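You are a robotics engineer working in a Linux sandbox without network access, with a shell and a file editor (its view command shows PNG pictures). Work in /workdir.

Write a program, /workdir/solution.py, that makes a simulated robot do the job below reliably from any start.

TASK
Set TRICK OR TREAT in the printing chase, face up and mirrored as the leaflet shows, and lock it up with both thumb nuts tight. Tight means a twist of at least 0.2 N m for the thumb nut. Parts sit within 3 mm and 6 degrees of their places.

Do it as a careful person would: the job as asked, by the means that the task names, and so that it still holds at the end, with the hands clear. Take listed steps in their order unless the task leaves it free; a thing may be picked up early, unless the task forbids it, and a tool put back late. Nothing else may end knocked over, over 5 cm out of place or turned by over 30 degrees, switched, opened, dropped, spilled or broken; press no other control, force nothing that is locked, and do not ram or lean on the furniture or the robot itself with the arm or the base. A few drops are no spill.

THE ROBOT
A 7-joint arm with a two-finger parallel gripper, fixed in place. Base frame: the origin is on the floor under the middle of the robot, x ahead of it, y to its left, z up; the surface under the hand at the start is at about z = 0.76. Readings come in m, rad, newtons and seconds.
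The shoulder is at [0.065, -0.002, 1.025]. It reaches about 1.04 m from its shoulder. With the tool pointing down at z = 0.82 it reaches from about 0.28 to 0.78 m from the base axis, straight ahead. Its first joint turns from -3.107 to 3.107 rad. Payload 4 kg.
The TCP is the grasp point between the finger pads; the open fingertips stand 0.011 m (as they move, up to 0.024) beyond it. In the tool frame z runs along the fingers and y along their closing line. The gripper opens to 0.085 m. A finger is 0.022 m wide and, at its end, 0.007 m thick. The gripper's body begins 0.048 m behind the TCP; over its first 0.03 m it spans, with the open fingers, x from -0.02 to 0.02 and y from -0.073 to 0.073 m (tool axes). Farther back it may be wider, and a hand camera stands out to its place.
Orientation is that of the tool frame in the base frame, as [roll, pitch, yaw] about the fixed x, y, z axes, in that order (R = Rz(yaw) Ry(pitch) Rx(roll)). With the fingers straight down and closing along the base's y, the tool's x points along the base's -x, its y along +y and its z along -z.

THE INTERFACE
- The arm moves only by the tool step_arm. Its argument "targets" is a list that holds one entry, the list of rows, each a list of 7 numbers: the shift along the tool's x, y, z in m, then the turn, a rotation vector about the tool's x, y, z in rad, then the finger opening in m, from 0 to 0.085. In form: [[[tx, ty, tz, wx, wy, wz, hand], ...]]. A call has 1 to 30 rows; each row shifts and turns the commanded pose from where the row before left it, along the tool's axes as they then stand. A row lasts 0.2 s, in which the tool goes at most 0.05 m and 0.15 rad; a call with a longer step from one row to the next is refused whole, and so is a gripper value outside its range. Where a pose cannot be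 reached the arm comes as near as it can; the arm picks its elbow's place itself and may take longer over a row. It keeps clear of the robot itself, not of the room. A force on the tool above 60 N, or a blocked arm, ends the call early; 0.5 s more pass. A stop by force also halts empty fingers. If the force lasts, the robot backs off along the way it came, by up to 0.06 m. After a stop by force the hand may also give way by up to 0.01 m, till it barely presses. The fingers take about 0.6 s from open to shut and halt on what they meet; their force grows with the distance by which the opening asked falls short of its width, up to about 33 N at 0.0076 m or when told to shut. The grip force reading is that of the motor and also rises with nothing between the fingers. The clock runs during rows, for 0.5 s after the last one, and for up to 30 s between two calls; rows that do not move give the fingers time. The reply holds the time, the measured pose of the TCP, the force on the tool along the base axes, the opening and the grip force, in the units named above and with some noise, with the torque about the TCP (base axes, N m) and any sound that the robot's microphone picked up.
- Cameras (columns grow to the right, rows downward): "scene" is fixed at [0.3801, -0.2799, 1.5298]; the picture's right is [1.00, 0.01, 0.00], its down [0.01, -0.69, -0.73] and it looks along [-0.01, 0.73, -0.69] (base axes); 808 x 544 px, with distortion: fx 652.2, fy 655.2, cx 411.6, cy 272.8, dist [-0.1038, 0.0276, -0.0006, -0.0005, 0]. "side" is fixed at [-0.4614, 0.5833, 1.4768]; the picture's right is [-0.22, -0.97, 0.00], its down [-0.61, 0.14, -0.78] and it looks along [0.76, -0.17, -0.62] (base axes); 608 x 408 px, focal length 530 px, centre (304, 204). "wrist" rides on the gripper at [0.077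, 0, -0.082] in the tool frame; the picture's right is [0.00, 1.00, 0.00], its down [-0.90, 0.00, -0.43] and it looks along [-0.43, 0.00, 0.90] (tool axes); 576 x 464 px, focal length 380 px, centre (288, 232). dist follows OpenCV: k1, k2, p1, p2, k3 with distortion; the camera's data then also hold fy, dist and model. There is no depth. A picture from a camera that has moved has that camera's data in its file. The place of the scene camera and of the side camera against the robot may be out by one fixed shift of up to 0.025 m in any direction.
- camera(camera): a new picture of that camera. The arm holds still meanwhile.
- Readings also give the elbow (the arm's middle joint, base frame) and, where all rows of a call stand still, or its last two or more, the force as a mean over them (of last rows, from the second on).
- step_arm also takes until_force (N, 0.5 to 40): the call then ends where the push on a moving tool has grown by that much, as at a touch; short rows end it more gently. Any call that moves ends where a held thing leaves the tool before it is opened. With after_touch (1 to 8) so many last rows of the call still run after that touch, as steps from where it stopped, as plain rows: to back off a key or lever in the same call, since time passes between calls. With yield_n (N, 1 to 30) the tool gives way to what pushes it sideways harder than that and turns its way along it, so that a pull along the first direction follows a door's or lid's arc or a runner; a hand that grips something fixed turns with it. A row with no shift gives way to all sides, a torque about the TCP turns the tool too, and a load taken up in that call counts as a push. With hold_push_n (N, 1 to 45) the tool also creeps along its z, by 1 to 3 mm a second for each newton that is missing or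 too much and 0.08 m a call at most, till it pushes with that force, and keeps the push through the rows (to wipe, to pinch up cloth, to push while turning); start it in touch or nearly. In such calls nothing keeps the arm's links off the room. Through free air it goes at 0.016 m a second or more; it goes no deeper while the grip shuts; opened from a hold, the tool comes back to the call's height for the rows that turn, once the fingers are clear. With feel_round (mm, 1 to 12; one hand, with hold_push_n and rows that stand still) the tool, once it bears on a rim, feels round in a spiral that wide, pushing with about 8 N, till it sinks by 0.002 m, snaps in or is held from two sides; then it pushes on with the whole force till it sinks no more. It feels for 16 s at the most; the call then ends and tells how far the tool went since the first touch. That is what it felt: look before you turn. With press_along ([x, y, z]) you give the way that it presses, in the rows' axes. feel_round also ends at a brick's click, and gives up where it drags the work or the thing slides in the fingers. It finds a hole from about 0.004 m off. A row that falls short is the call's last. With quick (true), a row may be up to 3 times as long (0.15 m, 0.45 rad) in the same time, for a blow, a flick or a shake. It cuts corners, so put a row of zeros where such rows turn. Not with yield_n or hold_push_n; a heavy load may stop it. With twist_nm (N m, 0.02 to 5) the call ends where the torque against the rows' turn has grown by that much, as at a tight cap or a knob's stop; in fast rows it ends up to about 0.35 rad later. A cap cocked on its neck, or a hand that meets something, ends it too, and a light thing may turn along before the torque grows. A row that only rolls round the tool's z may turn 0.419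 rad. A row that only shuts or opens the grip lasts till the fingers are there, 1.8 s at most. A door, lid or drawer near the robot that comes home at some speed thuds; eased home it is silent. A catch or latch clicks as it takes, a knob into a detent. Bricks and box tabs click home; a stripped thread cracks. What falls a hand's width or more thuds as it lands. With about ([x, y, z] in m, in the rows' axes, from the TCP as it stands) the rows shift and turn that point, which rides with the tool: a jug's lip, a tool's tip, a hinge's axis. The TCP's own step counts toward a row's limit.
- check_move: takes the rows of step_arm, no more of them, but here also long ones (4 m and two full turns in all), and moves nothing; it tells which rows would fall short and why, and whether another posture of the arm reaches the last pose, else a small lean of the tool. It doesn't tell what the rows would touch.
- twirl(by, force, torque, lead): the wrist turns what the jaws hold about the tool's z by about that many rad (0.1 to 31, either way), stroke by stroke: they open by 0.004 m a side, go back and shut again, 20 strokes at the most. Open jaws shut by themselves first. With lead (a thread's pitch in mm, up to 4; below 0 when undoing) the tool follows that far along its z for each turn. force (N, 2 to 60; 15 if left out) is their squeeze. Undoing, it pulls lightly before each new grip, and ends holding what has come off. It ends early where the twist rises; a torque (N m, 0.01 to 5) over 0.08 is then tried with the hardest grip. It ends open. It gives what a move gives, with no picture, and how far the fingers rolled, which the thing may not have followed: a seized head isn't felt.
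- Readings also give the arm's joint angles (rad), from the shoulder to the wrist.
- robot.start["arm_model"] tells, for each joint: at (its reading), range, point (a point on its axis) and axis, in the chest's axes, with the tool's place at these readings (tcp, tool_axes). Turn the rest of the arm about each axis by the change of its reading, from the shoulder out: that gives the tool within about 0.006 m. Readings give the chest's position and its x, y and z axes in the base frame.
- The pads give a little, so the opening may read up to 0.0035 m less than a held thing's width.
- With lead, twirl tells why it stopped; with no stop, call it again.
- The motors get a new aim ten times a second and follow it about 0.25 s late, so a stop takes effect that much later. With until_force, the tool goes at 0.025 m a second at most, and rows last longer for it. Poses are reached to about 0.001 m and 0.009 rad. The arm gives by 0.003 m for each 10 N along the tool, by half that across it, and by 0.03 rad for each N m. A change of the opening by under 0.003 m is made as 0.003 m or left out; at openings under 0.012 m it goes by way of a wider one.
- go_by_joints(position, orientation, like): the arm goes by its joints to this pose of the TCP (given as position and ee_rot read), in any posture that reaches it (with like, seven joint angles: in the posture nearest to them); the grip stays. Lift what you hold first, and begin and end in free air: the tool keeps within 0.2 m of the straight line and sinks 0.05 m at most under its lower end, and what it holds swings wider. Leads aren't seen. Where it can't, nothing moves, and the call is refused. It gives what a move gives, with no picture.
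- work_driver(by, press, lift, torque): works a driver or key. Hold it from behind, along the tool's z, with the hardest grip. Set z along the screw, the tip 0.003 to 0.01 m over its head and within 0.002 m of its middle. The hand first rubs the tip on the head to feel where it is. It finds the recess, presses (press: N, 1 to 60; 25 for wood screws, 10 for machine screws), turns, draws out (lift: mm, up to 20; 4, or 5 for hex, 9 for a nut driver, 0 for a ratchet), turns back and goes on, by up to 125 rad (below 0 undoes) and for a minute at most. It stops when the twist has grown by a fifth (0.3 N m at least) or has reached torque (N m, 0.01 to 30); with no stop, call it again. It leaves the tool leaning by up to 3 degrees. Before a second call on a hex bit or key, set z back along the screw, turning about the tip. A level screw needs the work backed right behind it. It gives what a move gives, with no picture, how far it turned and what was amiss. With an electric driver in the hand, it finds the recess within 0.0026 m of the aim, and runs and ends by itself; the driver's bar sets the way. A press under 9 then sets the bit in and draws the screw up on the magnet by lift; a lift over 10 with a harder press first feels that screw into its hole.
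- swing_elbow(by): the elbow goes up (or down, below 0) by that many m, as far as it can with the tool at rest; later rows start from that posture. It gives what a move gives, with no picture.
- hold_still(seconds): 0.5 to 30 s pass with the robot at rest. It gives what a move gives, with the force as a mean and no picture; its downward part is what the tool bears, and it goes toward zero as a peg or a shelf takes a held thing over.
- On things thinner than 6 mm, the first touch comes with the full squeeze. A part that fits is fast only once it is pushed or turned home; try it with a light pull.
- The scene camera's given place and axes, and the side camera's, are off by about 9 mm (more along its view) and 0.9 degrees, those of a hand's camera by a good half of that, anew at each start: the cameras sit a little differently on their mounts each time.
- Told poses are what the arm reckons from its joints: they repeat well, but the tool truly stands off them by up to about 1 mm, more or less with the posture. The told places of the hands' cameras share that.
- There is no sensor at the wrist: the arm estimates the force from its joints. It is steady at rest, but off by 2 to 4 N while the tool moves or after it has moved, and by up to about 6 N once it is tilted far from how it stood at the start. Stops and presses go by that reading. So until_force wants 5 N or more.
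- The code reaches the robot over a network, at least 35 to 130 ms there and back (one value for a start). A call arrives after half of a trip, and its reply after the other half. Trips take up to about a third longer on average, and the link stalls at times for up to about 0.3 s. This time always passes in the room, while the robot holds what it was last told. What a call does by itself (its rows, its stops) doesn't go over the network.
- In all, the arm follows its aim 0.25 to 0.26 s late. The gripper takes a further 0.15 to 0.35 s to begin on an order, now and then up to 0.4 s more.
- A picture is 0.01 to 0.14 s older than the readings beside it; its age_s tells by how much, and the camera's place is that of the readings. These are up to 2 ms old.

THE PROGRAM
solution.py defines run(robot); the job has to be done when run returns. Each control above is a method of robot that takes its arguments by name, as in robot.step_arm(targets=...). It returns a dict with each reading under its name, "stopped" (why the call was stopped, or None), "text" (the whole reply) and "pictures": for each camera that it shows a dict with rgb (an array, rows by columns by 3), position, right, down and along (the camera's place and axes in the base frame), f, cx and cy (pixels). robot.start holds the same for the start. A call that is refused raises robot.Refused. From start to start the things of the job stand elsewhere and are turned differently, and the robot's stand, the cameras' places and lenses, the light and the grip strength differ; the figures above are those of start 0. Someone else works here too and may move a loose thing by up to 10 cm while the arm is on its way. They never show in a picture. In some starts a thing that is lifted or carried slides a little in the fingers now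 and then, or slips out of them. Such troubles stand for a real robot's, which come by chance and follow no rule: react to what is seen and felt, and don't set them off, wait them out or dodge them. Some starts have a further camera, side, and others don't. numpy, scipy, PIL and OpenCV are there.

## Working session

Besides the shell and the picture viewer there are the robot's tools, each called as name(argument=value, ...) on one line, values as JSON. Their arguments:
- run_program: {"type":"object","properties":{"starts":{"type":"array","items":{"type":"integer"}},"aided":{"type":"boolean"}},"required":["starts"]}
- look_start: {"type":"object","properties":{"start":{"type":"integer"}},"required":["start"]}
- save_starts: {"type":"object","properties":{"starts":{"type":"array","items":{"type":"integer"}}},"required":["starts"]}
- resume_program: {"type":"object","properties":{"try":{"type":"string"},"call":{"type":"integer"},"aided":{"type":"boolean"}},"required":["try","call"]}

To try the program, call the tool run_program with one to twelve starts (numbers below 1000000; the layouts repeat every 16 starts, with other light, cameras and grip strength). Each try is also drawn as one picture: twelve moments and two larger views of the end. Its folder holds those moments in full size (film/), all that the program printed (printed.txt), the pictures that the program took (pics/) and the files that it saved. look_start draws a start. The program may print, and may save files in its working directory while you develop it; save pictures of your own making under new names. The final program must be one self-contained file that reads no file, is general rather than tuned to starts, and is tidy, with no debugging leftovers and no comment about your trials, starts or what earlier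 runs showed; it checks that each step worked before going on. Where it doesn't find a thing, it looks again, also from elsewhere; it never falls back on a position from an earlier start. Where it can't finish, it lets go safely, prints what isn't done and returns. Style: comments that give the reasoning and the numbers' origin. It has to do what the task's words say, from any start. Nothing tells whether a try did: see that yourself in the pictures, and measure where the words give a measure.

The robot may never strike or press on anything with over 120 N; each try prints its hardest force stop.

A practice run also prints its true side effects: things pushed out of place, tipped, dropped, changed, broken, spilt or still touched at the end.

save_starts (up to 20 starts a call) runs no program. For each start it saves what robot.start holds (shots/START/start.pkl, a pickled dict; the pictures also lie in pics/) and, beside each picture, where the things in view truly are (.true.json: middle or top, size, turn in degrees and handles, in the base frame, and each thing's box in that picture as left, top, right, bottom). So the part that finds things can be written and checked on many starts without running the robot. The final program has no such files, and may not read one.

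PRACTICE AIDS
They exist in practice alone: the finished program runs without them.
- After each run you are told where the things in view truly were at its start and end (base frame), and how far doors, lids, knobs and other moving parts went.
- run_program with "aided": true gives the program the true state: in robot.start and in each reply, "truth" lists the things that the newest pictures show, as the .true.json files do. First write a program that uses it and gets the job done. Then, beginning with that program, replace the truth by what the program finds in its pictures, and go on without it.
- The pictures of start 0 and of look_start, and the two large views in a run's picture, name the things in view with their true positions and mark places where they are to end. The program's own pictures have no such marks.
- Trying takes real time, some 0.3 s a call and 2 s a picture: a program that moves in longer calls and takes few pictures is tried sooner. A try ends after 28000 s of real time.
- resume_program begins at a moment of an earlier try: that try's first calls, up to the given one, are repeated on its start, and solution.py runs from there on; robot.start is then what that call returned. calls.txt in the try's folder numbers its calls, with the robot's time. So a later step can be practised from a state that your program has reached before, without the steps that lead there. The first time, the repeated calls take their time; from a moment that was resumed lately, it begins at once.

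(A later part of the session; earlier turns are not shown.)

```bash
cd /workdir && cat src/e_bench.py src/f_parts.py
```

```text
# ---------------------------------------------------------------------------------- the bench

TABLE = 0.76                                          # about; the chase gives it more closely


def board_guesses(picture, height):
    """Likely poses of the board in a fixed camera's picture, best first.

    Seen from above it is a light oblong on a black top, with the darker chase in its middle.
    """
    cell = 0.008
    across = span(-1.2, 1.2, cell)
    places = grid(across, across, [height])
    local = (places - picture["position"]) @ np.array(
        [picture["right"], picture["down"], picture["along"]]).T
    flat = local[:, :2] / np.maximum(local[:, 2:], 1e-3)
    off = np.sum(flat ** 2, 1, keepdims=True)
    k1, k2 = picture.get("dist", [0, 0])[:2]
    pixels = flat * (1 + k1 * off + k2 * off ** 2) * [picture["f"], picture.get("fy", picture["f"])]
    pixels = np.where(off < 1, pixels + [picture["cx"], picture["cy"]], -9)
    light = np.log(picture["rgb"][..., 0].astype(np.float32) + 10)
    top = sample(np.dstack([light, np.ones_like(light)]), pixels.reshape(len(across), -1, 2))
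    window = span(-0.48, 0.48, cell)
    found = []
    for yaw in span(0, 175, 5) * DEG:
        u, v = (grid(window, window) @ turn(yaw * Z)[:2, :2]).T.reshape(2, len(window), -1)

        def mean(x, y, half_x, half_y):
            mask = ((abs(u - x) < half_x) & (abs(v - y) < half_y)).astype(np.float32)
            total, seen = np.moveaxis(cv2.filter2D(top, -1, mask / mask.sum()), 2, 0)
            return np.where(seen > 0.2, total / np.maximum(seen, 0.2), np.nan)

        chase, score = mean(0, 0, 0.07, 0.07), 1
        for side in (1, -1):
            flank = mean(side * 0.16, 0, 0.08, 0.09)
            end = mean(side * 0.3, 0, 0.06, 0.09) - mean(side * 0.42, 0, 0.04, 0.09)
            score = score * np.clip(flank - chase, 0, 0.5) \
                * np.clip(mean(0, side * 0.095, 0.07, 0.012) - chase, 0.02, 0.3) \
                * np.clip(flank - mean(0, side * 0.13, 0.3, 0.012), 0.1, 1) \
                * np.nan_to_num(np.clip(end, 0.1, 1.3), nan=0.5)
        score = np.nan_to_num(score).ravel() * (abs(norm(places[:, :2]) - 0.6) < 0.3)
        place = places[score.argmax()]
        behind = turn(yaw * Z)[:, 1] @ place > 0          # the board's y points away from the robot
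        found.append((score.max(), pose(turn((yaw if behind else yaw + np.pi) * Z), place)))
    guesses = []
    for _, guess in sorted(found, key=lambda item: -item[0]):
        if all(norm((guess - other)[:3, 3]) > 0.1 for other in guesses):
            guesses.append(guess)
    return guesses[:3]


class Terrain:
    """The height of whatever is on the bench, on a grid that lies along the board."""
    CELL = 0.0015
    LOW, HIGH = np.array([-0.75, -0.35]), np.array([0.75, 0.45])

    def __init__(self, board, heights=None):
        self.board, self.back = board, inverse(board)
        size = np.ceil((self.HIGH - self.LOW) / self.CELL).astype(int)
        self.heights = np.full(size, -1, np.float32) if heights is None else heights
        self.grown = {}

    @staticmethod
    def unknown(board):
        """What to assume before the survey: tall things behind the board, low ones elsewhere."""
        terrain = Terrain(board)
        terrain.heights[:] = np.where(terrain.places()[..., 1] > 0.22, 0.32, 0.1)
        return terrain

    @staticmethod
    def surveyed(board, points):
        """The table, the board, and the clutter that stereo points show beside and behind it."""
        terrain = Terrain(board)
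        x, y = np.moveaxis(terrain.places(), 2, 0)
        terrain.heights[:] = 0
        local = apply(terrain.back, points)
        points = points[(np.abs(local[:, :2]) > BOARD_HALF + 0.006).any(1)
                        & (local[:, 1] > -BOARD_HALF[1]) & (local[:, 2] > 0.005)]
        # False matches come as small specks; real things are 25 mm across at least.
        links = cKDTree(points).query_pairs(0.003, output_type="ndarray")
        count, label = sparse.csgraph.connected_components(
            sparse.coo_matrix((np.ones(len(links)), links.T), (len(points),) * 2), directed=False)
        points = points[np.bincount(label, minlength=count)[label] > 250]
        heights = cv2.morphologyEx(terrain.plus(points).heights, cv2.MORPH_CLOSE, np.ones((13, 3)))
        # Stereo only shows the foot of a tall thing. Take each to rise backwards as steeply as the
        # leaflet does (62 degrees), and take the unseen outskirts to be cluttered too.
        foot = np.where(heights > 0.028, heights - 2 * y, -0.4)
        slope = np.minimum(np.maximum.accumulate(foot, axis=1) + 2 * y, 0.3)
        terrain.heights[:] = np.maximum.reduce([
            heights, slope, 0.1 * (abs(x) > 0.58),
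            BOARD_TOP * ((abs(x) < BOARD_HALF[0]) & (abs(y) < BOARD_HALF[1]))])
        return terrain

    def cells(self, points):
        local = apply(self.back, points)
        index = ((local[..., :2] - self.LOW) / self.CELL).astype(int)
        return (np.clip(index[..., 0], 0, self.heights.shape[0] - 1),
                np.clip(index[..., 1], 0, self.heights.shape[1] - 1)), local[..., 2]

    def places(self):
        """The cells' middles in the board's frame."""
        return self.LOW + (np.stack(np.indices(self.heights.shape), -1) + 0.5) * self.CELL

    def plus(self, points):
        heights = self.heights.copy()
        np.maximum.at(heights, *self.cells(points))
        return Terrain(self.board, heights)

    def clearance(self, points, margin):
        """How high points are above the tallest thing within a margin of each."""
        if margin not in self.grown:
            size = 2 * int(round(margin / self.CELL)) + 1
            self.grown[margin] = cv2.dilate(
                self.heights, cv2.getStructuringElement(cv2.MORPH_ELLIPSE, (size, size)))
        index, height = self.cells(points)
        return height - self.grown[margin][index]


@functools.cache
def hand_skin(millimetres):
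    """Points on the hand at an opening, closest together on the fingertips."""
    steps = np.array([3, 3, 5, 5, 9, 9, 11, 15, 12, 10, 12]) * MM
    points = [box_skin(*box, step) for box, step in zip(hand_boxes(millimetres * MM), steps)]
    points[7][:, :2] *= np.minimum(1, 0.045 / (norm(points[7][:, :2]) + 1e-9))[:, None]  # it's round
    return np.vstack(points)


def carried(poses, points):
    """Points of the tool frame, at each of several poses."""
    return points @ poses[:, :3, :3].transpose(0, 2, 1) + poses[:, None, :3, 3]


def camera_poses(eye, target):
    """Camera poses at an eye that look at a target, rolled all the way round."""
    along = unit(target - eye)
    first = swing_onto(Z, along)
    return [pose(first @ turn(roll * Z), eye) for roll in span(0, 345, 15) * DEG]




# ---------------------------------------------------------------------------------- the parts

class Part:
    """A thing in a pose, and how well the pictures bore that out."""

    def __init__(self, name, place, merit=1.0):
        self.name, self.shape, self.place, self.merit = name, SHAPES[name], place, merit

    @property
    def middle(self):
        return apply(self.place, self.shape.middle)

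    @property
    def lean(self):
        return angle(self.place[:3, 2], Z)

    def gap(self, points):
        return self.shape.gap(apply(inverse(self.place), points))

    @property
    def crust(self):
        return apply(self.place, crust(self.name))

    def covers(self, spot):
        return self.gap(spot + span(0, 0.03, 0.005)[:, None] * Z).min() < 0.006


@functools.cache
def crust(name):
    """Points about a millimetre apart all over a thing, which for type includes its raised face."""
    shape = SHAPES[name]
    points = np.vstack([grid(*[span(a, b, 1 * MM) for a, b in zip(solid.min(0), solid.max(0))])
                        for solid in shape.solids])
    points = points[np.abs(shape.gap(points) + 0.45 * MM) < 0.55 * MM]
    return points * [1, 1, FACE / BODY if name in GLYPHS else 1]


@functools.cache
def rests(name, tipped):
    """Rotations in which a part may lie, the right way up or else tipped over.

    Each also comes leaning a little, as it would on the board's edge.
    """
    if name == "nut":                                  # from above, it's alike either way up
        return np.array([turn(yaw * DEG * Z) @ turn(slope * DEG * X) for slope in range(0, 181, 15)
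                         for yaw in range(0, 360 if slope % 180 else 1, 18)])
    sides = [X, -X, Y, -Y, -Z] if tipped else [Z]
    step, lean = (5, 5) if name in ("bar", "lock") else (12, 15)
    whole = 180 if name in TWO_WAY else 360
    leans = [np.eye(3)] + [turn(lean * DEG * turn(way * DEG * Z)[0]) for way in range(0, 360, 90)]
    return np.array([tilt @ turn(yaw * DEG * Z) @ swing_onto(side, Z)
                     for side in sides for tilt in leans for yaw in range(0, whole, step)])


def rivals(part, names):
    """Names and poses that would look much like a part's, its own among them."""
    if part.name in GLYPHS:
        return [(name, part.place @ pose(turn(yaw * Z))) for name in GLYPHS if name in names
                for yaw in (0, np.pi)]
    along = {"bar": X, "lock": Y, "nut": Z}[part.name] * part.shape.radius
    return [(part.name, part.place @ pose(position=share * along)) for share in span(-0.48, 0.48, 0.06)]


def nearest_views(views, spot, count):
    """The views that show a spot largest and with most room round it."""
    ring = spot + np.c_[circle(0, 0, 0.025, 8), np.zeros(8)]
    shares = np.array([view.sees(ring).mean() for view in views])
    order = np.argsort([-share ** 2 / norm(view.eye - spot) for share, view in zip(shares, views)])
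    return [views[k] for k in order[:count] if shares[k] > 0.4]


class Finder:
    """Finds parts on and round the board.

    A true fit has a merit of 0.6 to 0.9, and a fit to some other thing one of 0.5 at most.
    """

    def __init__(self, board, views):
        self.board = board
        spots = apply(board, grid(span(-0.35, 0.35, 0.01), span(-0.1, 0.1, 0.01), [BOARD_TOP]))
        self.wood = np.median(np.vstack([sample(v.rgb, v.project(spots))[v.sees(spots)]
                                         for v in views]), axis=0)

    def ground(self, points):
        """The height of the board or the table under points."""
        local = apply(inverse(self.board), points)
        return self.board[2, 3] + BOARD_TOP * (np.abs(local[..., :2]) < BOARD_HALF).all(-1)

    def heaps(self, points):
        """Spots over which many surface points stand at a part's height, densest first."""
        height = points[:, 2] - self.board[2, 3]
        points = points[(height > 0.011) & (height < 0.04)]
        flat, spots = cKDTree(points[:, :2]), []
        density = flat.query_ball_point(points[:, :2], 0.012, return_length=True)
        while density.max(initial=0) >= 15:
            spot = points[flat.query_ball_point(points[density.argmax(), :2], 0.014)].mean(0)
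            spots.append(np.r_[spot[:2], self.ground(spot)])
            density[flat.query_ball_point(spot[:2], 0.02) + [density.argmax()]] = 0
        return spots

    def measure(self, name, place, views, others, **options):
        """Fit a part, starting from a pose that is nearly right."""
        shape, others = SHAPES[name], [(other.shape, other.place) for other in others]
        place = fit(shape, place, views, others, **options)
        edges, colours, seen = agreement(shape, place, views, self.wood, others)
        corners = apply(place, shape.corners)
        sunk = (self.ground(corners) - corners[:, 2]).max()
        return Part(name, place, (0.6 * edges + 0.4 * colours) * min(1, seen / 0.25)
                    - np.clip(50 * (sunk - 0.0045), 0, 0.5))

    def likeliest(self, guesses, views, others, **options):
        # With its face out of sight a block has fewer edges to match, which flatters it.
        return max((self.measure(name, place, views, others, **options) for name, place in guesses),
                   key=lambda part: part.merit - 0.05 * (part.lean > 1), default=None)

    def identify(self, spot, names, views, others, tipped, wide=0.0):
        """The likeliest part, of some names, for a thing near a spot on the ground."""
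        views = nearest_views(views, spot + 0.015 * Z, 4)
        guesses = []
        for name in sorted(set(names)) if views else ():
            shape = SHAPES[name]
            reach = (1.0 if name == "bar" else 0.7) * shape.radius + wide
            offsets = span(-reach, reach, 0.07 * shape.radius)
            for kind in (False, True) if tipped and name not in ("nut", "bar") else (False,):
                guesses += [(score, name, place) for score, place in search(
                    shape, rests(name, kind), spot + grid(offsets, offsets, [0]), views[:3], self.wood)]
        guesses.sort(key=lambda guess: -guess[0])
        part = self.likeliest([guess[1:] for guess in guesses[:6]], views, others)
        if part and part.merit > 0.45:
            part = self.settle(self.likeliest(rivals(part, names), views, others), views, others)
        return part

    def settle(self, part, views, others):
        """A part that is nearly flat on even ground is quite flat; pictures can't tell so finely."""
        place, corners = part.place, apply(part.place, part.shape.corners)
        up = np.round(place[2, :3] * 0.55)
        if norm(up) != 1 or angle(place[2, :3], up) > (12 if part.name == "nut" else 4) * DEG:
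            return part
        if np.ptp(self.ground(corners[corners[:, 2] < corners[:, 2].min() + 0.005])) > 0:
            return part
        level = swing_onto(place[:3, :3] @ up, self.board[:3, 2]) @ place[:3, :3]
        flat = self.measure(part.name, pose(level, part.middle - level @ part.shape.middle), views,
                            others, slack=(0.01, 0.01, 0.01, 1e-4, 1e-4, 0.3))
        return flat if flat.merit > part.merit - 0.1 else part

    def find(self, names, spots, views, known):
        """Find as many of the named parts as the pictures show near these spots.

        The clear cases go first, which leaves few names to try in every tipped pose.
        """
        names, found, doubtful = list(names), [], []

        def accept(part):
            if part.name in names and all(p.gap(part.middle) > 0.003 for p in known + found):
                names.remove(part.name)
                found.append(part)

        for tipped, spot in itertools.product((False, True), spots):
            if names and not any(part.covers(spot) for part in known + found):
                part = self.identify(spot, names, views, known + found, tipped)
                if part and part.merit > 0.64 + 0.14 * tipped:
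                    accept(part)
                elif part and part.merit > 0.54 and tipped:
                    doubtful.append(part)
        for part in sorted(doubtful, key=lambda part: -part.merit):
            accept(part)
        return found
```

```bash
cd /workdir && cat src/g_plan.py src/h_job.py dev/dbg.py dev/main1.py
```

```text
# ---------------------------------------------------------------------------------- grips

BACK = 0.05                                           # the hand comes in straight from this far
STEEPEST = 60 * DEG                                   # leaning more, the palm meets the table
# Room to leave, from ample to scant: between each open pad and the part, and round the hand.
ROOMS = ((6 * MM, 4.5 * MM), (4 * MM, 3 * MM), (2.5 * MM, 1.5 * MM))


def backed(tool, distance):
    return tool @ pose(position=-distance * Z)


def last_tips(name, face, down):
    """Where the fingertips may be, in a part's frame, for the grip that sets it in the chase.

    They stay 1.5 mm or more above the bars and walls (a block), the floor (a bar), the lock bar
    (its knob) or the type (a nut). On a block they also keep off its left-hand neighbour.
    """
    height = {"bar": 4.5, "lock": 14.5, "nut": 16.5}.get(name, 14.2) * MM + 11 * MM * abs(down[0])
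    if name == "bar":
        return grid(span(-0.03, 0.03, 0.015), [0], [height])
    overhang = 11 * MM * abs(down[2]) + max(0, down[0]) * (FACE * MM + 0.003 - height)
    return [[max(0, face[:, 0].min() + overhang + 0.7 * MM) * (name in GLYPHS), 0, height]]


@functools.cache
def grips(name, last):
    """Ways to hold a part: the tool's poses and the closing lines in its frame, widths and costs.

    The hand may be pitched any way about the closing line. Far out, where the arm only reaches
    with the hand leaning, it may also be rolled a little, though never for the last grip.
    """
    shape, found = SHAPES[name], []
    pieces = shape.solids if name == "nut" and not last else shape.solids[-1:]   # body, knob or head
    turns = range(0, 180, 15) if name == "nut" else [0] if last or name == "bar" else [0, 90]
    most = {"nut": 0, "bar": 30}.get(name, 18) if last else 180
    rolls = [0] if last or len(shape.solids) > 1 else [0, 7, -7, 14, -14]
    for piece, across, pitch in itertools.product(
            pieces, turn(np.outer(turns, DEG * Z)) @ Y, range(-most, most + 1, 6)):
        middle, width, side = piece.mean(0), np.ptp(piece @ across), np.cross(across, Z)
        half = 4 * MM if name == "nut" else np.ptp(piece @ side) / 2
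        face = grid(span(-half, half, MM), span(piece[:, 2].min(), piece[:, 2].max(), MM)) @ [side, Z]
        down = turn(pitch * DEG * across) @ -Z
        sideways = np.cross(across, down)
        pad = grid(span(-0.011, 0.011, 0.002), span(-0.04, 0, 0.002), [width / 2 + 2 * MM]) \
            @ [sideways, down, across]
        offsets = span(-1, 1, 0.5) * (0.03 if name == "bar" else 0.008)
        turned = [(roll, turn(roll * DEG * sideways) @ np.c_[np.cross(y, down), y, down])
                  for roll in rolls for y in (across, -across)]
        for tip in last_tips(name, face, down) if last else \
                middle + grid(span(-0.006, 0.009, 0.003), offsets) @ [down, sideways]:
            touch = np.sum((abs((face - tip) @ sideways) < 11 * MM) & ((face - tip) @ down < 0))
            if touch < 60 or len(shape.solids) > 1 and shape.gap(tip + pad).min() < 1.5 * MM:
                continue                              # too few square mm, or a wider piece in the way
            cost = 40 / touch + 10 * abs((tip - middle) @ sideways) + last * abs(pitch) / 40
            found += [(pose(axes, tip - fingertip(width) * axes[:, 2]), across, width,
                       cost + abs(roll) / 25) for roll, axes in turned if touch > 14 * abs(roll)]
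    return tuple(np.array(column) for column in zip(*found))


@dataclasses.dataclass
class Plan:
    """How to hold a part, and where to take it: to its own place if last, else to the board."""
    hold: np.ndarray
    width: float
    opening: float
    place: np.ndarray
    last: bool


class Planner:
    """Chooses grips that the arm can reach, and that keep the hand clear of a terrain."""

    def __init__(self, model, terrain):
        self.model, self.terrain = model, terrain

    def strain(self, tools):
        """A cost for each pose of the tool, infinite if the arm can't come straight in to it."""
        tilt = angle(tools[:, :3, 2], -Z)
        room = np.full(len(tools), -1.0)
        near = tilt < STEEPEST
        if near.any():
            room[near] = np.minimum(*(self.model.solve(backed(tools[near], b))[1] for b in (0, BACK)))
        return np.where(room > 0, 0.6 * tilt ** 2 + 2 * np.maximum(0.25 - room, 0), np.inf)

    def clear(self, tool, width, room):
        gap, margin = room
        way = np.array([backed(tool, share * BACK) for share in (0, 0.2, 0.5, 1)])
        return all(self.terrain.clearance(carried(poses, hand_skin(round(opening / MM))), margin).min()
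                   > 1.5 * MM for poses, opening in ((way[:1], width), (way, width + 2 * gap)))

    def direct(self, part, goals, room):
        """A grip that takes a part where it lies and also sets it in one of its goal poses."""
        holds, _, widths, costs = grips(part.name, True)
        ends = np.array([self.strain(goal @ holds) for goal in goals])
        costs = costs + self.strain(part.place @ holds) + ends.min(0)
        for k in np.argsort(costs)[:np.isfinite(costs).sum()]:
            if self.clear(part.place @ holds[k], widths[k], room):
                return Plan(holds[k], widths[k], widths[k] + 2 * room[0], goals[ends[:, k].argmin()], True)
        return None

    def spots(self):
        """The freest spots on the board, preferring those at which the arm is at ease."""
        terrain = self.terrain
        free = ndimage.distance_transform_edt(terrain.heights < BOARD_TOP + 0.002) * terrain.CELL
        spots = apply(terrain.board, grid(span(-0.3, 0.3, 0.025), span(-0.05, 0.05, 0.025), [BOARD_TOP]))
        merit = np.minimum(free[terrain.cells(spots)[0]], 0.07) \
            - 0.5 * np.maximum(abs(norm(spots[:, :2]) - 0.6) - 0.07, 0)
        return spots[np.argsort(-merit)[:12]]

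    def aside(self, part, slopes, room):
        """A grip that takes a part to a free spot, and rests it there at a slope from upright.

        Unless that is upright, the part is turned so that the hand can right it further.
        """
        holds, across, widths, costs = grips(part.name, False)
        ups = np.array([turn(slope * DEG * across) @ Z for slope in slopes])
        tilts = angle(holds[:, :3, 2], -ups)
        ups, tilt = ups[tilts.argmin(0), np.arange(len(holds))], tilts.min(0)
        costs = costs + self.strain(part.place @ holds) + np.where(tilt < STEEPEST, 0.6 * tilt ** 2, np.inf)
        yaws = turn(span(0, 345, 15)[:, None] * DEG * Z)
        dead_ends = set()
        for k in np.argsort(costs)[:np.isfinite(costs).sum()]:
            hold, width = holds[k], widths[k]
            lowest = (apply(hold, hand_skin(round(width / MM))) @ ups[k]).min()
            if lowest < (part.shape.corners @ ups[k]).min() + 2.5 * MM \
                    or not self.clear(part.place @ hold, width, room):
                continue
            rests = standing(part.shape, yaws @ swing_onto(ups[k], Z))
            places = np.array([shifted(rest, spot) for spot in self.spots for rest in rests])
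            strains = self.strain(places @ hold) + 0.002 * np.arange(len(places))
            for j in np.argsort(strains)[:np.isfinite(strains).sum()]:
                there, attitude = Part(part.name, places[j]), tuple(places[j, :3, 2].round(1))
                if attitude in dead_ends or self.terrain.clearance(there.crust[::20], 0.018).min() < -0.003 \
                        or not self.clear(there.place @ hold, width, ROOMS[0]):
                    continue
                if there.lean < 0.1 or self.aside(there, stages(there)[-2], ROOMS[0]):
                    return Plan(hold, width, width + 2 * room[0], there.place, False)
                dead_ends.add(attitude)
        return None

    def plan(self, part, goals):
        """Straight to its place if that leaves fair room, else by way of the board."""
        ample, fair, scant = ROOMS
        plans = itertools.chain(
            (self.direct(part, goals, room) for room in (ample, fair) if goals),
            (self.aside(part, slopes, room) for slopes in stages(part) for room in (ample, fair)),
            (self.direct(part, goals, scant) for _ in goals[:1]),
            (self.aside(part, slopes, scant) for slopes in stages(part)))
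        return next(filter(None, plans), None)


def stages(part):
    """Slopes (degrees) at which a part can rest, from upright down to the way it lies now.

    The hand can turn a part by little more than a right angle at a time. A nut lies at 70 degrees,
    on its rim and its shank, or at 90 on its rim.
    """
    side = (70, -70, 90, -90) if part.name == "nut" else (90, -90)
    return [(0,), side, (180,)][:1 + (part.lean > 45 * DEG) + (part.lean > 120 * DEG)]


# The leaflet's picture of the forme: mirror-image type, which reads from right to left.
ROWS = {46.8: "K C I R T", 0: "pumpkin R O bat", -46.8: "T A E R T"}


def forme():
    """Each part's name and place in the chase's frame (mm), in the leaflet's order."""
    places = [("bar", (50.8, side * GROOVE_Y, -GROOVE_DEPTH)) for side in (1, -1)]
    for y, row in ROWS.items():
        widths = [GLYPHS[name][0] for name in row.split()]
        places += [(name, (end - width / 2, y, 0))
                   for name, width, end in zip(row.split(), widths, np.cumsum(widths))]
    places += [("lock", (STUD_X, 0, 0))] + [("nut", (STUD_X, side * STUD_Y, 12)) for side in (1, -1)]
    return [Part(name, pose(position=np.multiply(place, MM))) for name, place in places]


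def alike(name, place):
    """The poses in which a part looks the same as in this one."""
    count = 24 if name == "nut" else 2 if name in TWO_WAY else 1
    return [place @ pose(turn(2 * np.pi * k / count * Z)) for k in range(count)]
# ---------------------------------------------------------------------------------- the job

class Job:
    def __init__(self, robot):
        self.robot, self.arm = robot, Arm(robot)
        self.forme = forme()
        self.loose = []                               # parts that lie about
        self.done = {}                                # parts in the chase, by their index in the forme
        self.held = None                              # the part in the fingers, in the tool's frame
        self.chase = self.board = self.finder = self.bench = self.terrain = None

    # ------------------------------------------------------------------------------ getting about

    def travel(self, goal):
        """Go to a pose in free air, along the joints' natural path and as low as is clear."""
        arm, start = self.arm, self.arm.target
        first, last = arm.model.solve([start, goal])[0]
        first = np.clip(first, *arm.model.limits.T)
        first[6] += 2 * np.pi * round((arm.joints[6] - first[6]) / (2 * np.pi))
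        skin = hand_skin(round(max(arm.width, arm.opening) / MM))
        if self.held:
            skin = np.r_[skin, self.held.crust[::10]]
        ends = self.terrain.clearance(carried(np.array([start, goal]), skin), 0.006).min(1)
        count = int(max(norm((goal - start)[:3, 3]) / 0.025, np.abs(last - first).max() / 0.08)) + 2
        share = np.linspace(0, 1, count + 1)[:, None]
        arc = arm.model.forward(first + share * (last - first))
        # The joints would sweep the hand round on an arc, out over the clutter. Keep their turns,
        # but go straight if the arm can.
        straight = start[:3, 3] + share * (goal - start)[:3, 3]
        for rise, bulge in itertools.product((0, 0.02, 0.05, 0.1, 0.16), (0, 0.5, 1, -1)):
            path = arc.copy()
            path[:, :3, 3] = straight + bulge * (arc[:, :3, 3] - straight) \
                + rise * np.minimum(1, 5 * np.minimum(share, 1 - share)) * Z
            path[0], path[-1] = start, goal
            room = arm.model.solve(path)[1]
            if room.min() > min(room[0], 0) - 0.15 and \
                    self.terrain.clearance(carried(path, skin), 0.006).min() >= min(*ends, 0.012) - 0.001:
                return arm.run(np.concatenate([line(a, b, 0.03) for a, b in zip(path, path[1:])]))
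        raise Failed("no clear way for the arm")

    def look(self, eyes, target, heading=None):
        """Take a picture of a target from the first of some eyes that suits the arm."""
        arm = self.arm
        cameras = np.array([camera_poses(eye, target) for eye in eyes])
        cost = 0.4 * np.repeat(np.arange(len(eyes)), cameras.shape[1])
        cameras = cameras.reshape(-1, 4, 4)
        tools = cameras @ inverse(arm.mount)
        joints, room = arm.model.solve(tools)
        cost += 0.15 * np.abs(joints - arm.joints).max(1) - 2 * np.minimum(room, 0.25)
        if heading is not None:
            cost += 2 * (1 - np.abs(cameras[:, :3, 1] @ heading))
        skin = hand_skin(round(arm.width / MM))
        for k in np.argsort(cost):
            if room[k] > 0 and self.terrain.clearance(apply(tools[k], skin), 0.012).min() > 0.015:
                self.travel(tools[k])
                return arm.picture()
        return None

    def look_down(self, board, x, y, height, ahead=0.0):
        """A picture from above a spot on the board, or from as near to there as the arm gets."""
        eye = apply(board, [x, y, height])
        inward = -unit(eye * [1, 1, 0])
        return self.look([eye + k * 0.025 * inward for k in (0, 1, 2, 3, 4, -1, -2)],
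                         apply(board, [x, y + ahead, 0]), board[:3, 0])

    # ------------------------------------------------------------------------------ surveying

    def find_chase(self):
        """Find the chase roughly with a fixed camera, then closely with the wrist camera."""
        arm = self.arm
        for camera in [name for name in ("scene", "side") if name in self.robot.start["pictures"]]:
            for guess in board_guesses(self.robot.start["pictures"][camera], TABLE + BOARD_TOP):
                guess = shifted(guess, -BOARD_TOP * Z)
                self.terrain = Terrain.unknown(guess)
                views = self.scan(guess, [(0, 0), (0.05, -0.05), (-0.05, -0.04)], 0.32)
                if len(views) < 2:
                    continue
                arm.mount, _ = calibrate(views, mount_from_fingers(views))
                yaws = grid([0, 90, 180, 270], span(-12, 12, 3)).sum(1) * DEG
                offsets = span(-0.08, 0.08, 0.004)
                wood = Finder(guess, views).wood
                for _, chase in search(CHASE, turn(yaws[:, None] * Z) @ guess[:3, :3],
                                       apply(guess, grid(offsets, offsets, [BOARD_TOP])), views, wood):
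                    chase = fit(CHASE, chase, views, reaches=(6, 5, 4, 3, 2, 1.5),
                                slack=(0.01, 0.01, 0.003, 0.003, 0.003, 0.1))
                    if agreement(CHASE, chase, views, wood)[0] > 0.52:
                        return chase, views
        raise Failed("the chase wasn't found")

    def scan(self, board, spots, height):
        views = [self.look_down(board, x, y, height, (0.02 - y) / 2) for x, y in spots]
        return [view for view in views if view]

    def sweep_bench(self, board, rows):
        """Pictures in a zigzag along the board, so that each spot is seen from several sides."""
        along = span(-0.46, 0.46, 0.04) * -np.sign(apply(inverse(board), self.arm.tool[:3, 3])[0])
        return self.scan(board, zip(along, itertools.cycle(rows)), 0.26)

    def survey(self):
        chase, views = self.find_chase()
        board = chase @ inverse(CHASE_ON_BOARD)
        self.terrain = Terrain.unknown(board)
        views += self.sweep_bench(board, (-0.08, 0.01, 0.1))
        self.arm.mount, chase = calibrate(views, self.arm.mount, chase)
        self.chase, self.board = Part("chase", chase), chase @ inverse(CHASE_ON_BOARD)
        self.finder = Finder(self.board, views)
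        points = self.take_stock(views)
        for part in self.loose:                       # stereo smears things by up to 9 mm
            points = points[part.gap(points) > 0.009]
        self.bench = Terrain.surveyed(self.board, points).plus(self.chase.crust)
        self.remap()

    def known(self, but=None):
        return [part for part in (self.chase, *self.done.values(), *self.loose) if part is not but]

    def remap(self, but=None):
        self.terrain = self.bench.plus(np.vstack([part.crust for part in self.known(but)[1:]] or [Z]))

    def missing(self):
        names = [slot.name for slot in self.forme]
        for part in self.known()[1:]:
            names.remove(part.name)
        return names

    def take_stock(self, views):
        """Check the loose parts that some pictures show, and look there for the missing ones."""
        for k, part in enumerate(self.loose):
            near = nearest_views(views, part.middle, 4)
            if len(near) > 2:
                seen = self.finder.measure(part.name, part.place, near, self.known(part))
                self.loose[k] = self.finder.settle(seen, near, self.known(part))
        self.loose = [part for part in self.loose if part.merit > 0.54]
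        points = stereo(views, self.board[2, 3])
        self.loose += self.finder.find(self.missing(), self.finder.heaps(points), views, self.known())
        say("stock: missing", self.missing(), [(p.name, round(float(p.merit), 2), round(p.lean / DEG)) for p in self.loose]) #DBG
        return points

    def look_round(self, spot):
        """Survey the bench round a spot again, far enough to find a thing moved by 10 cm."""
        x, y = apply(inverse(self.board), spot)[:2]
        offsets = zip(span(-0.12, 0.12, 0.04), itertools.cycle((-0.06, 0.06, 0)))
        self.take_stock(self.scan(self.board, [(x + dx, np.clip(y, -0.04, 0.05) + dy)
                                               for dx, dy in offsets], 0.26))
        self.remap()

    # ------------------------------------------------------------------------------ handling parts

    def choose(self, slot):
        """A part for a slot and a plan for it, or else a neighbour that has to go first."""
        for rows in ((0.09, -0.07, 0), (-0.03, 0.06, -0.11)):
            if not any(part.name == slot.name for part in self.loose):
                self.take_stock(self.sweep_bench(self.board, rows))
        parts = [part for part in self.loose if part.name == slot.name]
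        goals = alike(slot.name, self.chase.place @ slot.place)
        near = [(other, []) for part in parts for other in self.loose
                if other is not part and other.gap(part.crust[::20]).min() < 0.03]
        for candidates in ([(part, goals) for part in parts], near):
            options = []
            for part, wanted in candidates:
                self.remap(part)
                options.append((part, Planner(self.arm.model, self.terrain).plan(part, wanted)))
            self.remap()
            options = [option for option in options if option[1]]
            if options:
                return max(options, key=lambda option: (option[1].last, -option[0].lean))
        raise Failed(f"no way to take the {slot.name}" if parts else f"the {slot.name} wasn't found")

    def pick(self, part, plan):
        arm = self.arm
        arm.opening = plan.opening
        self.travel(backed(part.place @ plan.hold, BACK))
        # It may have been moved since the survey, and from here its glyph is beyond doubt.
        view = arm.picture()
        seen = self.finder.likeliest(rivals(part, GLYPHS) if part.name in GLYPHS and part.lean < 1
                                     else [(part.name, part.place)], [view], self.known(part),
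                                     reaches=(8, 5, 3, 2), slack=(0.002, 0.002, 0.001, 0.004, 0.004, 0.05))
        say(f"pick {part.name} lean {part.lean / DEG:.0f} last {plan.last} tilt {angle(arm.tool[:3, 2], -Z) / DEG:.0f} t={arm.reply['time']:.0f} seen", seen.name, round(seen.merit, 2), six(part.place, seen.place, np.eye(3))) #DBG
        keep(self, "pick", [view], parts=[(seen.name, seen.place)]) #DBG
        self.loose.remove(part)
        self.remap()
        if seen.merit < 0.5 or seen.name != part.name:
            raise Failed(f"the {part.name} isn't where it was")
        place = min(alike(part.name, seen.place), key=lambda p: norm(turn_between(p, part.place)))
        if norm(turn_between(place, part.place)) > 0.3:
            raise Failed(f"the {part.name} has been turned")
        tool = place @ plan.hold
        arm.move(backed(tool, 0.03), rest=0)
        if arm.move(tool, step=0.005, until_force=10):
            raise Failed(f"the fingers met something on their way to the {part.name}")
        say("  at grasp", six(tool, arm.tool), arm.force) #DBG
        arm.grasp(plan.width)
        say("  width", round(arm.width / MM, 1), "of", plan.width / MM, arm.force) #DBG
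        self.held = Part(part.name, inverse(plan.hold))
        skin = hand_skin(round(plan.width / MM))
        for way in (unit(Z - tool[:3, 2]), -tool[:3, 2]):
            path = line(tool, shifted(tool, BACK * way), 0.008)
            if self.terrain.clearance(carried(path, skin), 0.003).min() > 0:
                break
        if arm.follow(path):
            raise Failed(f"the {part.name} couldn't be lifted")

    def in_hand(self, view):
        """Measure the held part. The pads fix all but its slide and its turn between them."""
        name, place = self.held.name, view.tool @ self.held.place
        options = dict(slack=(0.003, 0.0005, 0.003, 0.01, 0.05, 0.01), axes=view.tool[:3, :3],
                       reaches=(6, 4, 3, 2, 1.5))
        part = self.finder.measure(name, place, [view], [], **options)
        say("  in hand", round(part.merit, 2), six(view.tool @ self.held.place, part.place, view.tool[:3, :3])) #DBG
        self.held = Part(name, inverse(view.tool) @ part.place, part.merit)
        return part

    def put_down(self, place):
        """Rest the held part on the board, and see how it came to lie."""
        arm, name = self.arm, self.held.name
        self.travel(shifted(place @ inverse(self.held.place), 0.03 * Z))
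        view = arm.picture()
        self.in_hand(view)
        keep(self, "hand", [view], parts=[(name, view.tool @ self.held.place)]) #DBG
        tool = place @ inverse(self.held.place)
        arm.move(shifted(tool, 0.008 * Z), rest=0)
        arm.move(shifted(tool, -0.0005 * Z), step=0.002, until_force=6)
        say("  down", six(tool, arm.tool, np.eye(3)), arm.force) #DBG
        self.let_go(0.012)
        views = [arm.picture()]
        part = self.finder.measure(name, place, views, self.known(), reaches=(8, 5, 3, 2))
        part = self.finder.settle(part, views, self.known())
        say("  put", round(part.merit, 2), six(place, part.place, np.eye(3))) #DBG
        keep(self, "put", views, parts=[(name, part.place)]) #DBG
        if part.merit < 0.6:
            raise Failed(f"the {name} didn't stay as it was put")
        self.loose.append(part)
        self.remap()

    def let_go(self, wider):
        arm = self.arm
        arm.release(arm.gripped + wider)
        self.held = None
        arm.move(backed(arm.target, BACK), step=0.012)

    def aim_at(self, goal):
        """The tool's pose that brings the held part to a goal in the chase's frame.

        Both are measured in one picture.
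        """
        view = self.arm.picture()
        part = self.in_hand(view)
        chase = fit(CHASE, self.chase.place, [view], [(p.shape, p.place) for p in self.known()[1:] + [part]],
                    slack=(0.003, 0.003, 0.0005, 0.001, 0.001, 0.01))
        say("  chase", six(self.chase.place, chase), "part", six(chase @ goal, part.place, chase[:3, :3])) #DBG
        keep(self, "hover", [view], parts=[(part.name, part.place), ("chase", chase)]) #DBG
        return chase @ goal @ inverse(self.held.place)

    def insert(self, slot, goal):
        arm, name = self.arm, slot.name
        goal = inverse(self.chase.place) @ goal
        along, up = self.chase.place[:3, 0], self.chase.place[:3, 2]
        rim = {"bar": 0, "lock": FACE, "nut": STUD_TOP}.get(name, 12.5) * MM - goal[2, 3]
        gap = 0.004 * along * (name in GLYPHS)
        self.travel(shifted(self.chase.place @ goal @ inverse(self.held.place),
                            gap + (0.038 - goal[2, 3]) * up))
        arm.move(shifted(self.aim_at(goal), gap + (rim + 0.003) * up), step=0.005)
        tool = self.aim_at(goal)
        axes = self.chase.place[:3, :3] #DBG
        for _ in range(3):
            arm.nudge(shifted(tool, gap + (rim + 0.002) * up))
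            say("  nudged", six(shifted(tool, gap), arm.tool, axes), arm.force) #DBG
        trim = arm.target @ inverse(shifted(tool, gap + (rim + 0.002) * up))
        arm.move(trim @ shifted(tool, gap + (rim - 0.004) * up), step=0.0015, until_force=7)
        say("  entered", six(shifted(tool, gap + (rim - 0.004) * up), arm.tool, axes), arm.force) #DBG
        if name != "nut":
            arm.move(trim @ shifted(tool, gap), step=0.002, until_force=7)
            say("  down", six(shifted(tool, gap), arm.tool, axes), arm.force) #DBG
        if name in GLYPHS:
            arm.move(trim @ shifted(tool, -0.0007 * along), step=0.0015)
            say("  slid", six(tool, arm.tool, axes), arm.force) #DBG
        self.let_go(0.007)
        view = arm.picture()
        part = self.finder.measure(name, self.chase.place @ goal, [view], self.known())
        say("  set", round(part.merit, 2), six(self.chase.place @ goal, part.place, axes)) #DBG
        keep(self, "set", [view], parts=[(part.name, part.place)]) #DBG
        return part

    def fill(self, index):
        slot = self.forme[index]
        for _ in range(6):
            part, plan = self.choose(slot)
            self.pick(part, plan)
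            if plan.last:
                self.done[index] = self.insert(slot, plan.place)
                self.remap()
                return
            self.put_down(plan.place)


import pickle, time
np.set_printoptions(suppress=True, linewidth=200, precision=2)
_LOG = []
def say(*a):
    with open('log.txt', 'a') as f: print(*a, file=f)
def six(a, b, axes=None):
    axes = a[:3, :3] if axes is None else axes
    return np.r_[(b - a)[:3, 3] @ axes / MM, turn_between(a, b) @ axes / DEG].round(2)
def keep(job, tag, views, **more):
    state = dict(tag=tag, views=[(v.rgb, v.tool, v.opening, v.focus, v.centre) for v in views], mount=job.arm.mount, **more)
    with open('kept.pkl', 'ab') as f: pickle.dump(state, f)
def dump(job):
    pickle.dump(dict(mount=job.arm.mount, told_mount=job.arm.told_mount, chase=job.chase.place, wood=job.finder.wood, bench=job.bench.heights.astype(np.float16),
        loose=[(p.name, p.place, p.merit) for p in job.loose], done={k: (p.name, p.place) for k, p in job.done.items()}), open(f'state{len(job.done)}.pkl', 'wb'))
def run(robot):
    job=Job(robot); job.survey(); dump(job)
    for k in range(7):
        job.fill(k); dump(job)
```

```bash
cd /workdir && git add -A >/dev/null 2>&1; git commit -qm "state after first trial" ; ls runs | tail -5; ls runs/012_start16 | head -30; cat runs/012_start16/log.txt | cut -c1-170 | sed -n 1,60p
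```

```text
011_start26
011_start28
011_start29
011_start30
012_start16
calls.txt
film
film.png
kept.pkl
log.txt
pics
printed.txt
solution.py
state0.pkl
state1.pkl
state2.pkl
state3.pkl
state4.pkl
state5.pkl
state6.pkl
state7.pkl
stock: missing [] [('O', 0.81, 0), ('K', 0.85, 14), ('R', 0.75, 0), ('T', 0.89, 1), ('bat', 0.85, 2), ('bar', 0.87, 0), ('R', 0.81, 19), ('I', 0.84, 0), ('T', 0.83, 0), (
pick bar lean 0 last True tilt 1 t=127 seen bar 0.92 [ 0.13  0.93 -1.26 -0.04  0.04  0.03]
  at grasp [-0.06  0.09  0.01  0.14 -0.15  0.05] [1.1 2.  0.9]
  width 16.1 of 16.0 [1.1 2.1 1. ]
  in hand 0.77 [-0.1  -0.06  0.28 -0.02 -0.06 -0.03]
  chase [-0.13  0.17  0.08 -0.01 -0.01  0.04] part [ 0.24  0.28 40.72 -0.17 -0.22  0.23]
  in hand 0.77 [ 0.17  0.09 -0.69 -0.13  0.79  0.07]
  chase [-0.15 -0.06 -0.23 -0.   -0.    0.1 ] part [0.15 0.21 6.24 0.32 0.78 0.1 ]
  nudged [-0.04 -0.52  4.44 -0.13 -0.07 -0.29] [0.  1.1 0.5]
  nudged [-0.18  0.75  4.84 -0.13 -0.01 -0.29] [-1.2  0.3  0.4]
  nudged [-0.04  0.18  4.54  0.23  0.22  0.23] [-0.3  1.5 -0.5]
  entered [ 0.44 -0.06  0.94  0.23  0.34  0.23] [-0.7  1.5  2.1]
  down [ 0.23 -0.12 -0.16  0.23  0.22  0.23] [-0.4  1.8  0. ]
  set 0.95 [-0.33  0.08 -0.97 -0.55  0.54  0.15]
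pick bar lean 4 last True tilt 3 t=169 seen bar 0.91 [-0.06  0.13 -1.08  0.09  0.01  0.14]
  at grasp [ 0.39 -0.19  0.96 -0.07 -0.2  -0.17] [1.1 0.7 1.7]
  width 16.1 of 16.0 [0.7 0.6 1.4]
  in hand 0.79 [ 0.07  0.07 -0.02  0.06 -0.08 -0.25]
  chase [-0.37  0.17  0.1  -0.01  0.   -0.03] part [ 0.16  0.32 40.01  0.22 -0.16  0.41]
  in hand 0.79 [-0.06 -0.03 -0.13 -0.01  0.21  0.06]
  chase [-0.19  0.16  0.02 -0.01  0.02 -0.04] part [-0.06 -0.17  4.88  0.11 -0.02 -0.17]
  nudged [ 0.   -0.16  5.18  0.05  0.01 -0.19] [2.  3.  0.4]
  nudged [ 0.21 -0.23  4.08  0.05 -0.04  0.33] [2.  2.1 1.4]
  nudged [-0.14  0.41  4.98 -0.12  0.25 -0.11] [ 0.4  0.8 -0.4]
  entered [ 0.05  0.59  0.78 -0.12  0.3  -0.06] [1.4 0.2 0.6]
  down [-0.01  0.66  0.18 -0.12  0.19 -0.06] [ 1.3  1.2 -1. ]
  set 0.94 [ 0.04 -0.52 -1.53 -2.2  -0.27  0.13]
pick K lean 14 last True tilt 10 t=197 seen K 0.78 [ 0.17  0.24 -0.12 -0.01  0.04  0.1 ]
  at grasp [-0.95  0.27  0.74  0.    0.15 -0.02] [-0.3  0.3  0.2]
  width 30.0 of 30.0 [-0.1  0.4  0.5]
  in hand 0.77 [-0.63 -0.01 -0.17 -0.16 -0.51 -0.06]
  chase [-0.35 -0.03  0.31 -0.01  0.01  0.08] part [ 4.38  0.23 38.11 -0.06  0.81  0.03]
  in hand 0.74 [ 0.17  0.06 -0.21 -0.11  0.1  -0.07]
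  chase [-0.29 -0.11  0.36 -0.01  0.01  0.08] part [ 4.07  0.5  15.92  0.06  0.22  0.15]
  nudged [ 0.57 -0.29 15.1   0.06  0.05  0.05] [-0.6  1.1  1.7]
  nudged [-0.7   0.27 14.   -0.32 -0.13  0.12] [1.2 1.8 1.3]
  nudged [ 0.64 -0.36 15.2   0.06  0.1   0.05] [-0.1  3.2  0.5]
  entered [0.48 0.03 0.5  0.06 0.1  0.05] [0.5 2.3 1.8]
  down [0.6  0.13 0.7  0.06 0.1  0.05] [0.5 1.6 0.3]
  slid [0.22 0.26 0.51 0.06 0.1  0.05] [-1.5 -1.3 -0.2]
  set 0.78 [-0.67 -0.32 -0.04 -0.54  1.08  0.3 ]
pick C lean 0 last True tilt 0 t=245 seen C 0.8 [-0.15 -0.23 -0.03 -0.01  0.03  0.32]
  at grasp [ 0.28 -0.08  0.34  0.08 -0.03 -0.16] [-0.3  0.6  0.2]
  width 30.0 of 30.0 [-0.4  0.6  0.2]
  in hand 0.61 [ 0.2  -0.05 -1.22  0.25 -0.26 -0.08]
  chase [-0.01  0.07  0.   -0.01  0.02 -0.07] part [ 3.1  -0.55 39.05 -0.06 -0.23  0.14]
  in hand 0.57 [ 0.33 -0.04 -0.4   0.17  0.04 -0.04]
  chase [ 0.36 -0.43 -0.62 -0.    0.02  0.26] part [ 3.23  0.36 16.63  0.06 -0.01 -0.14]
  nudged [-0.64 -0.24 14.63 -0.01  0.05 -0.17] [-1.4  1.7  1.3]
  nudged [ 0.42  0.53 14.82  0.1  -0.01 -0.23] [-1.6  1.6  0.9]
  nudged [-0.43  0.25 14.03 -0.24 -0.18  0.23] [0.3 1.1 0.9]
  entered [-0.17 -0.21 -0.47 -0.24 -0.18  0.23] [-0.2  1.2  0.5]
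  down [ 0.03  0.54  1.92 -0.24 -0.18  0.23] [-1.2 -0.6  2.6]
  slid [ 0.14  0.18  1.84 -0.12 -0.24  0.11] [0.4 1.6 4.1]
  set 0.76 [ 0.68 -0.07  0.73 -1.08 -2.18  0.12]
pick I lean 0 last True tilt 0 t=290 seen I 0.89 [-0.21  0.91 -0.76  0.05  0.02 -0.07]
  at grasp [ 0.11 -0.34  0.21  0.03  0.08 -0.2 ] [-0.7  0.4  0.6]
  width 30.0 of 30.0 [-0.7  0.3  0.6]
  in hand 0.79 [ 0.53  0.04 -1.52 -0.2  -0.05  0.07]
  chase [-0.33  0.12  0.24 -0.02  0.02  0.1 ] part [ 2.98 -0.02 38.96  0.11 -0.02  0.05]bash: git: command not found
```

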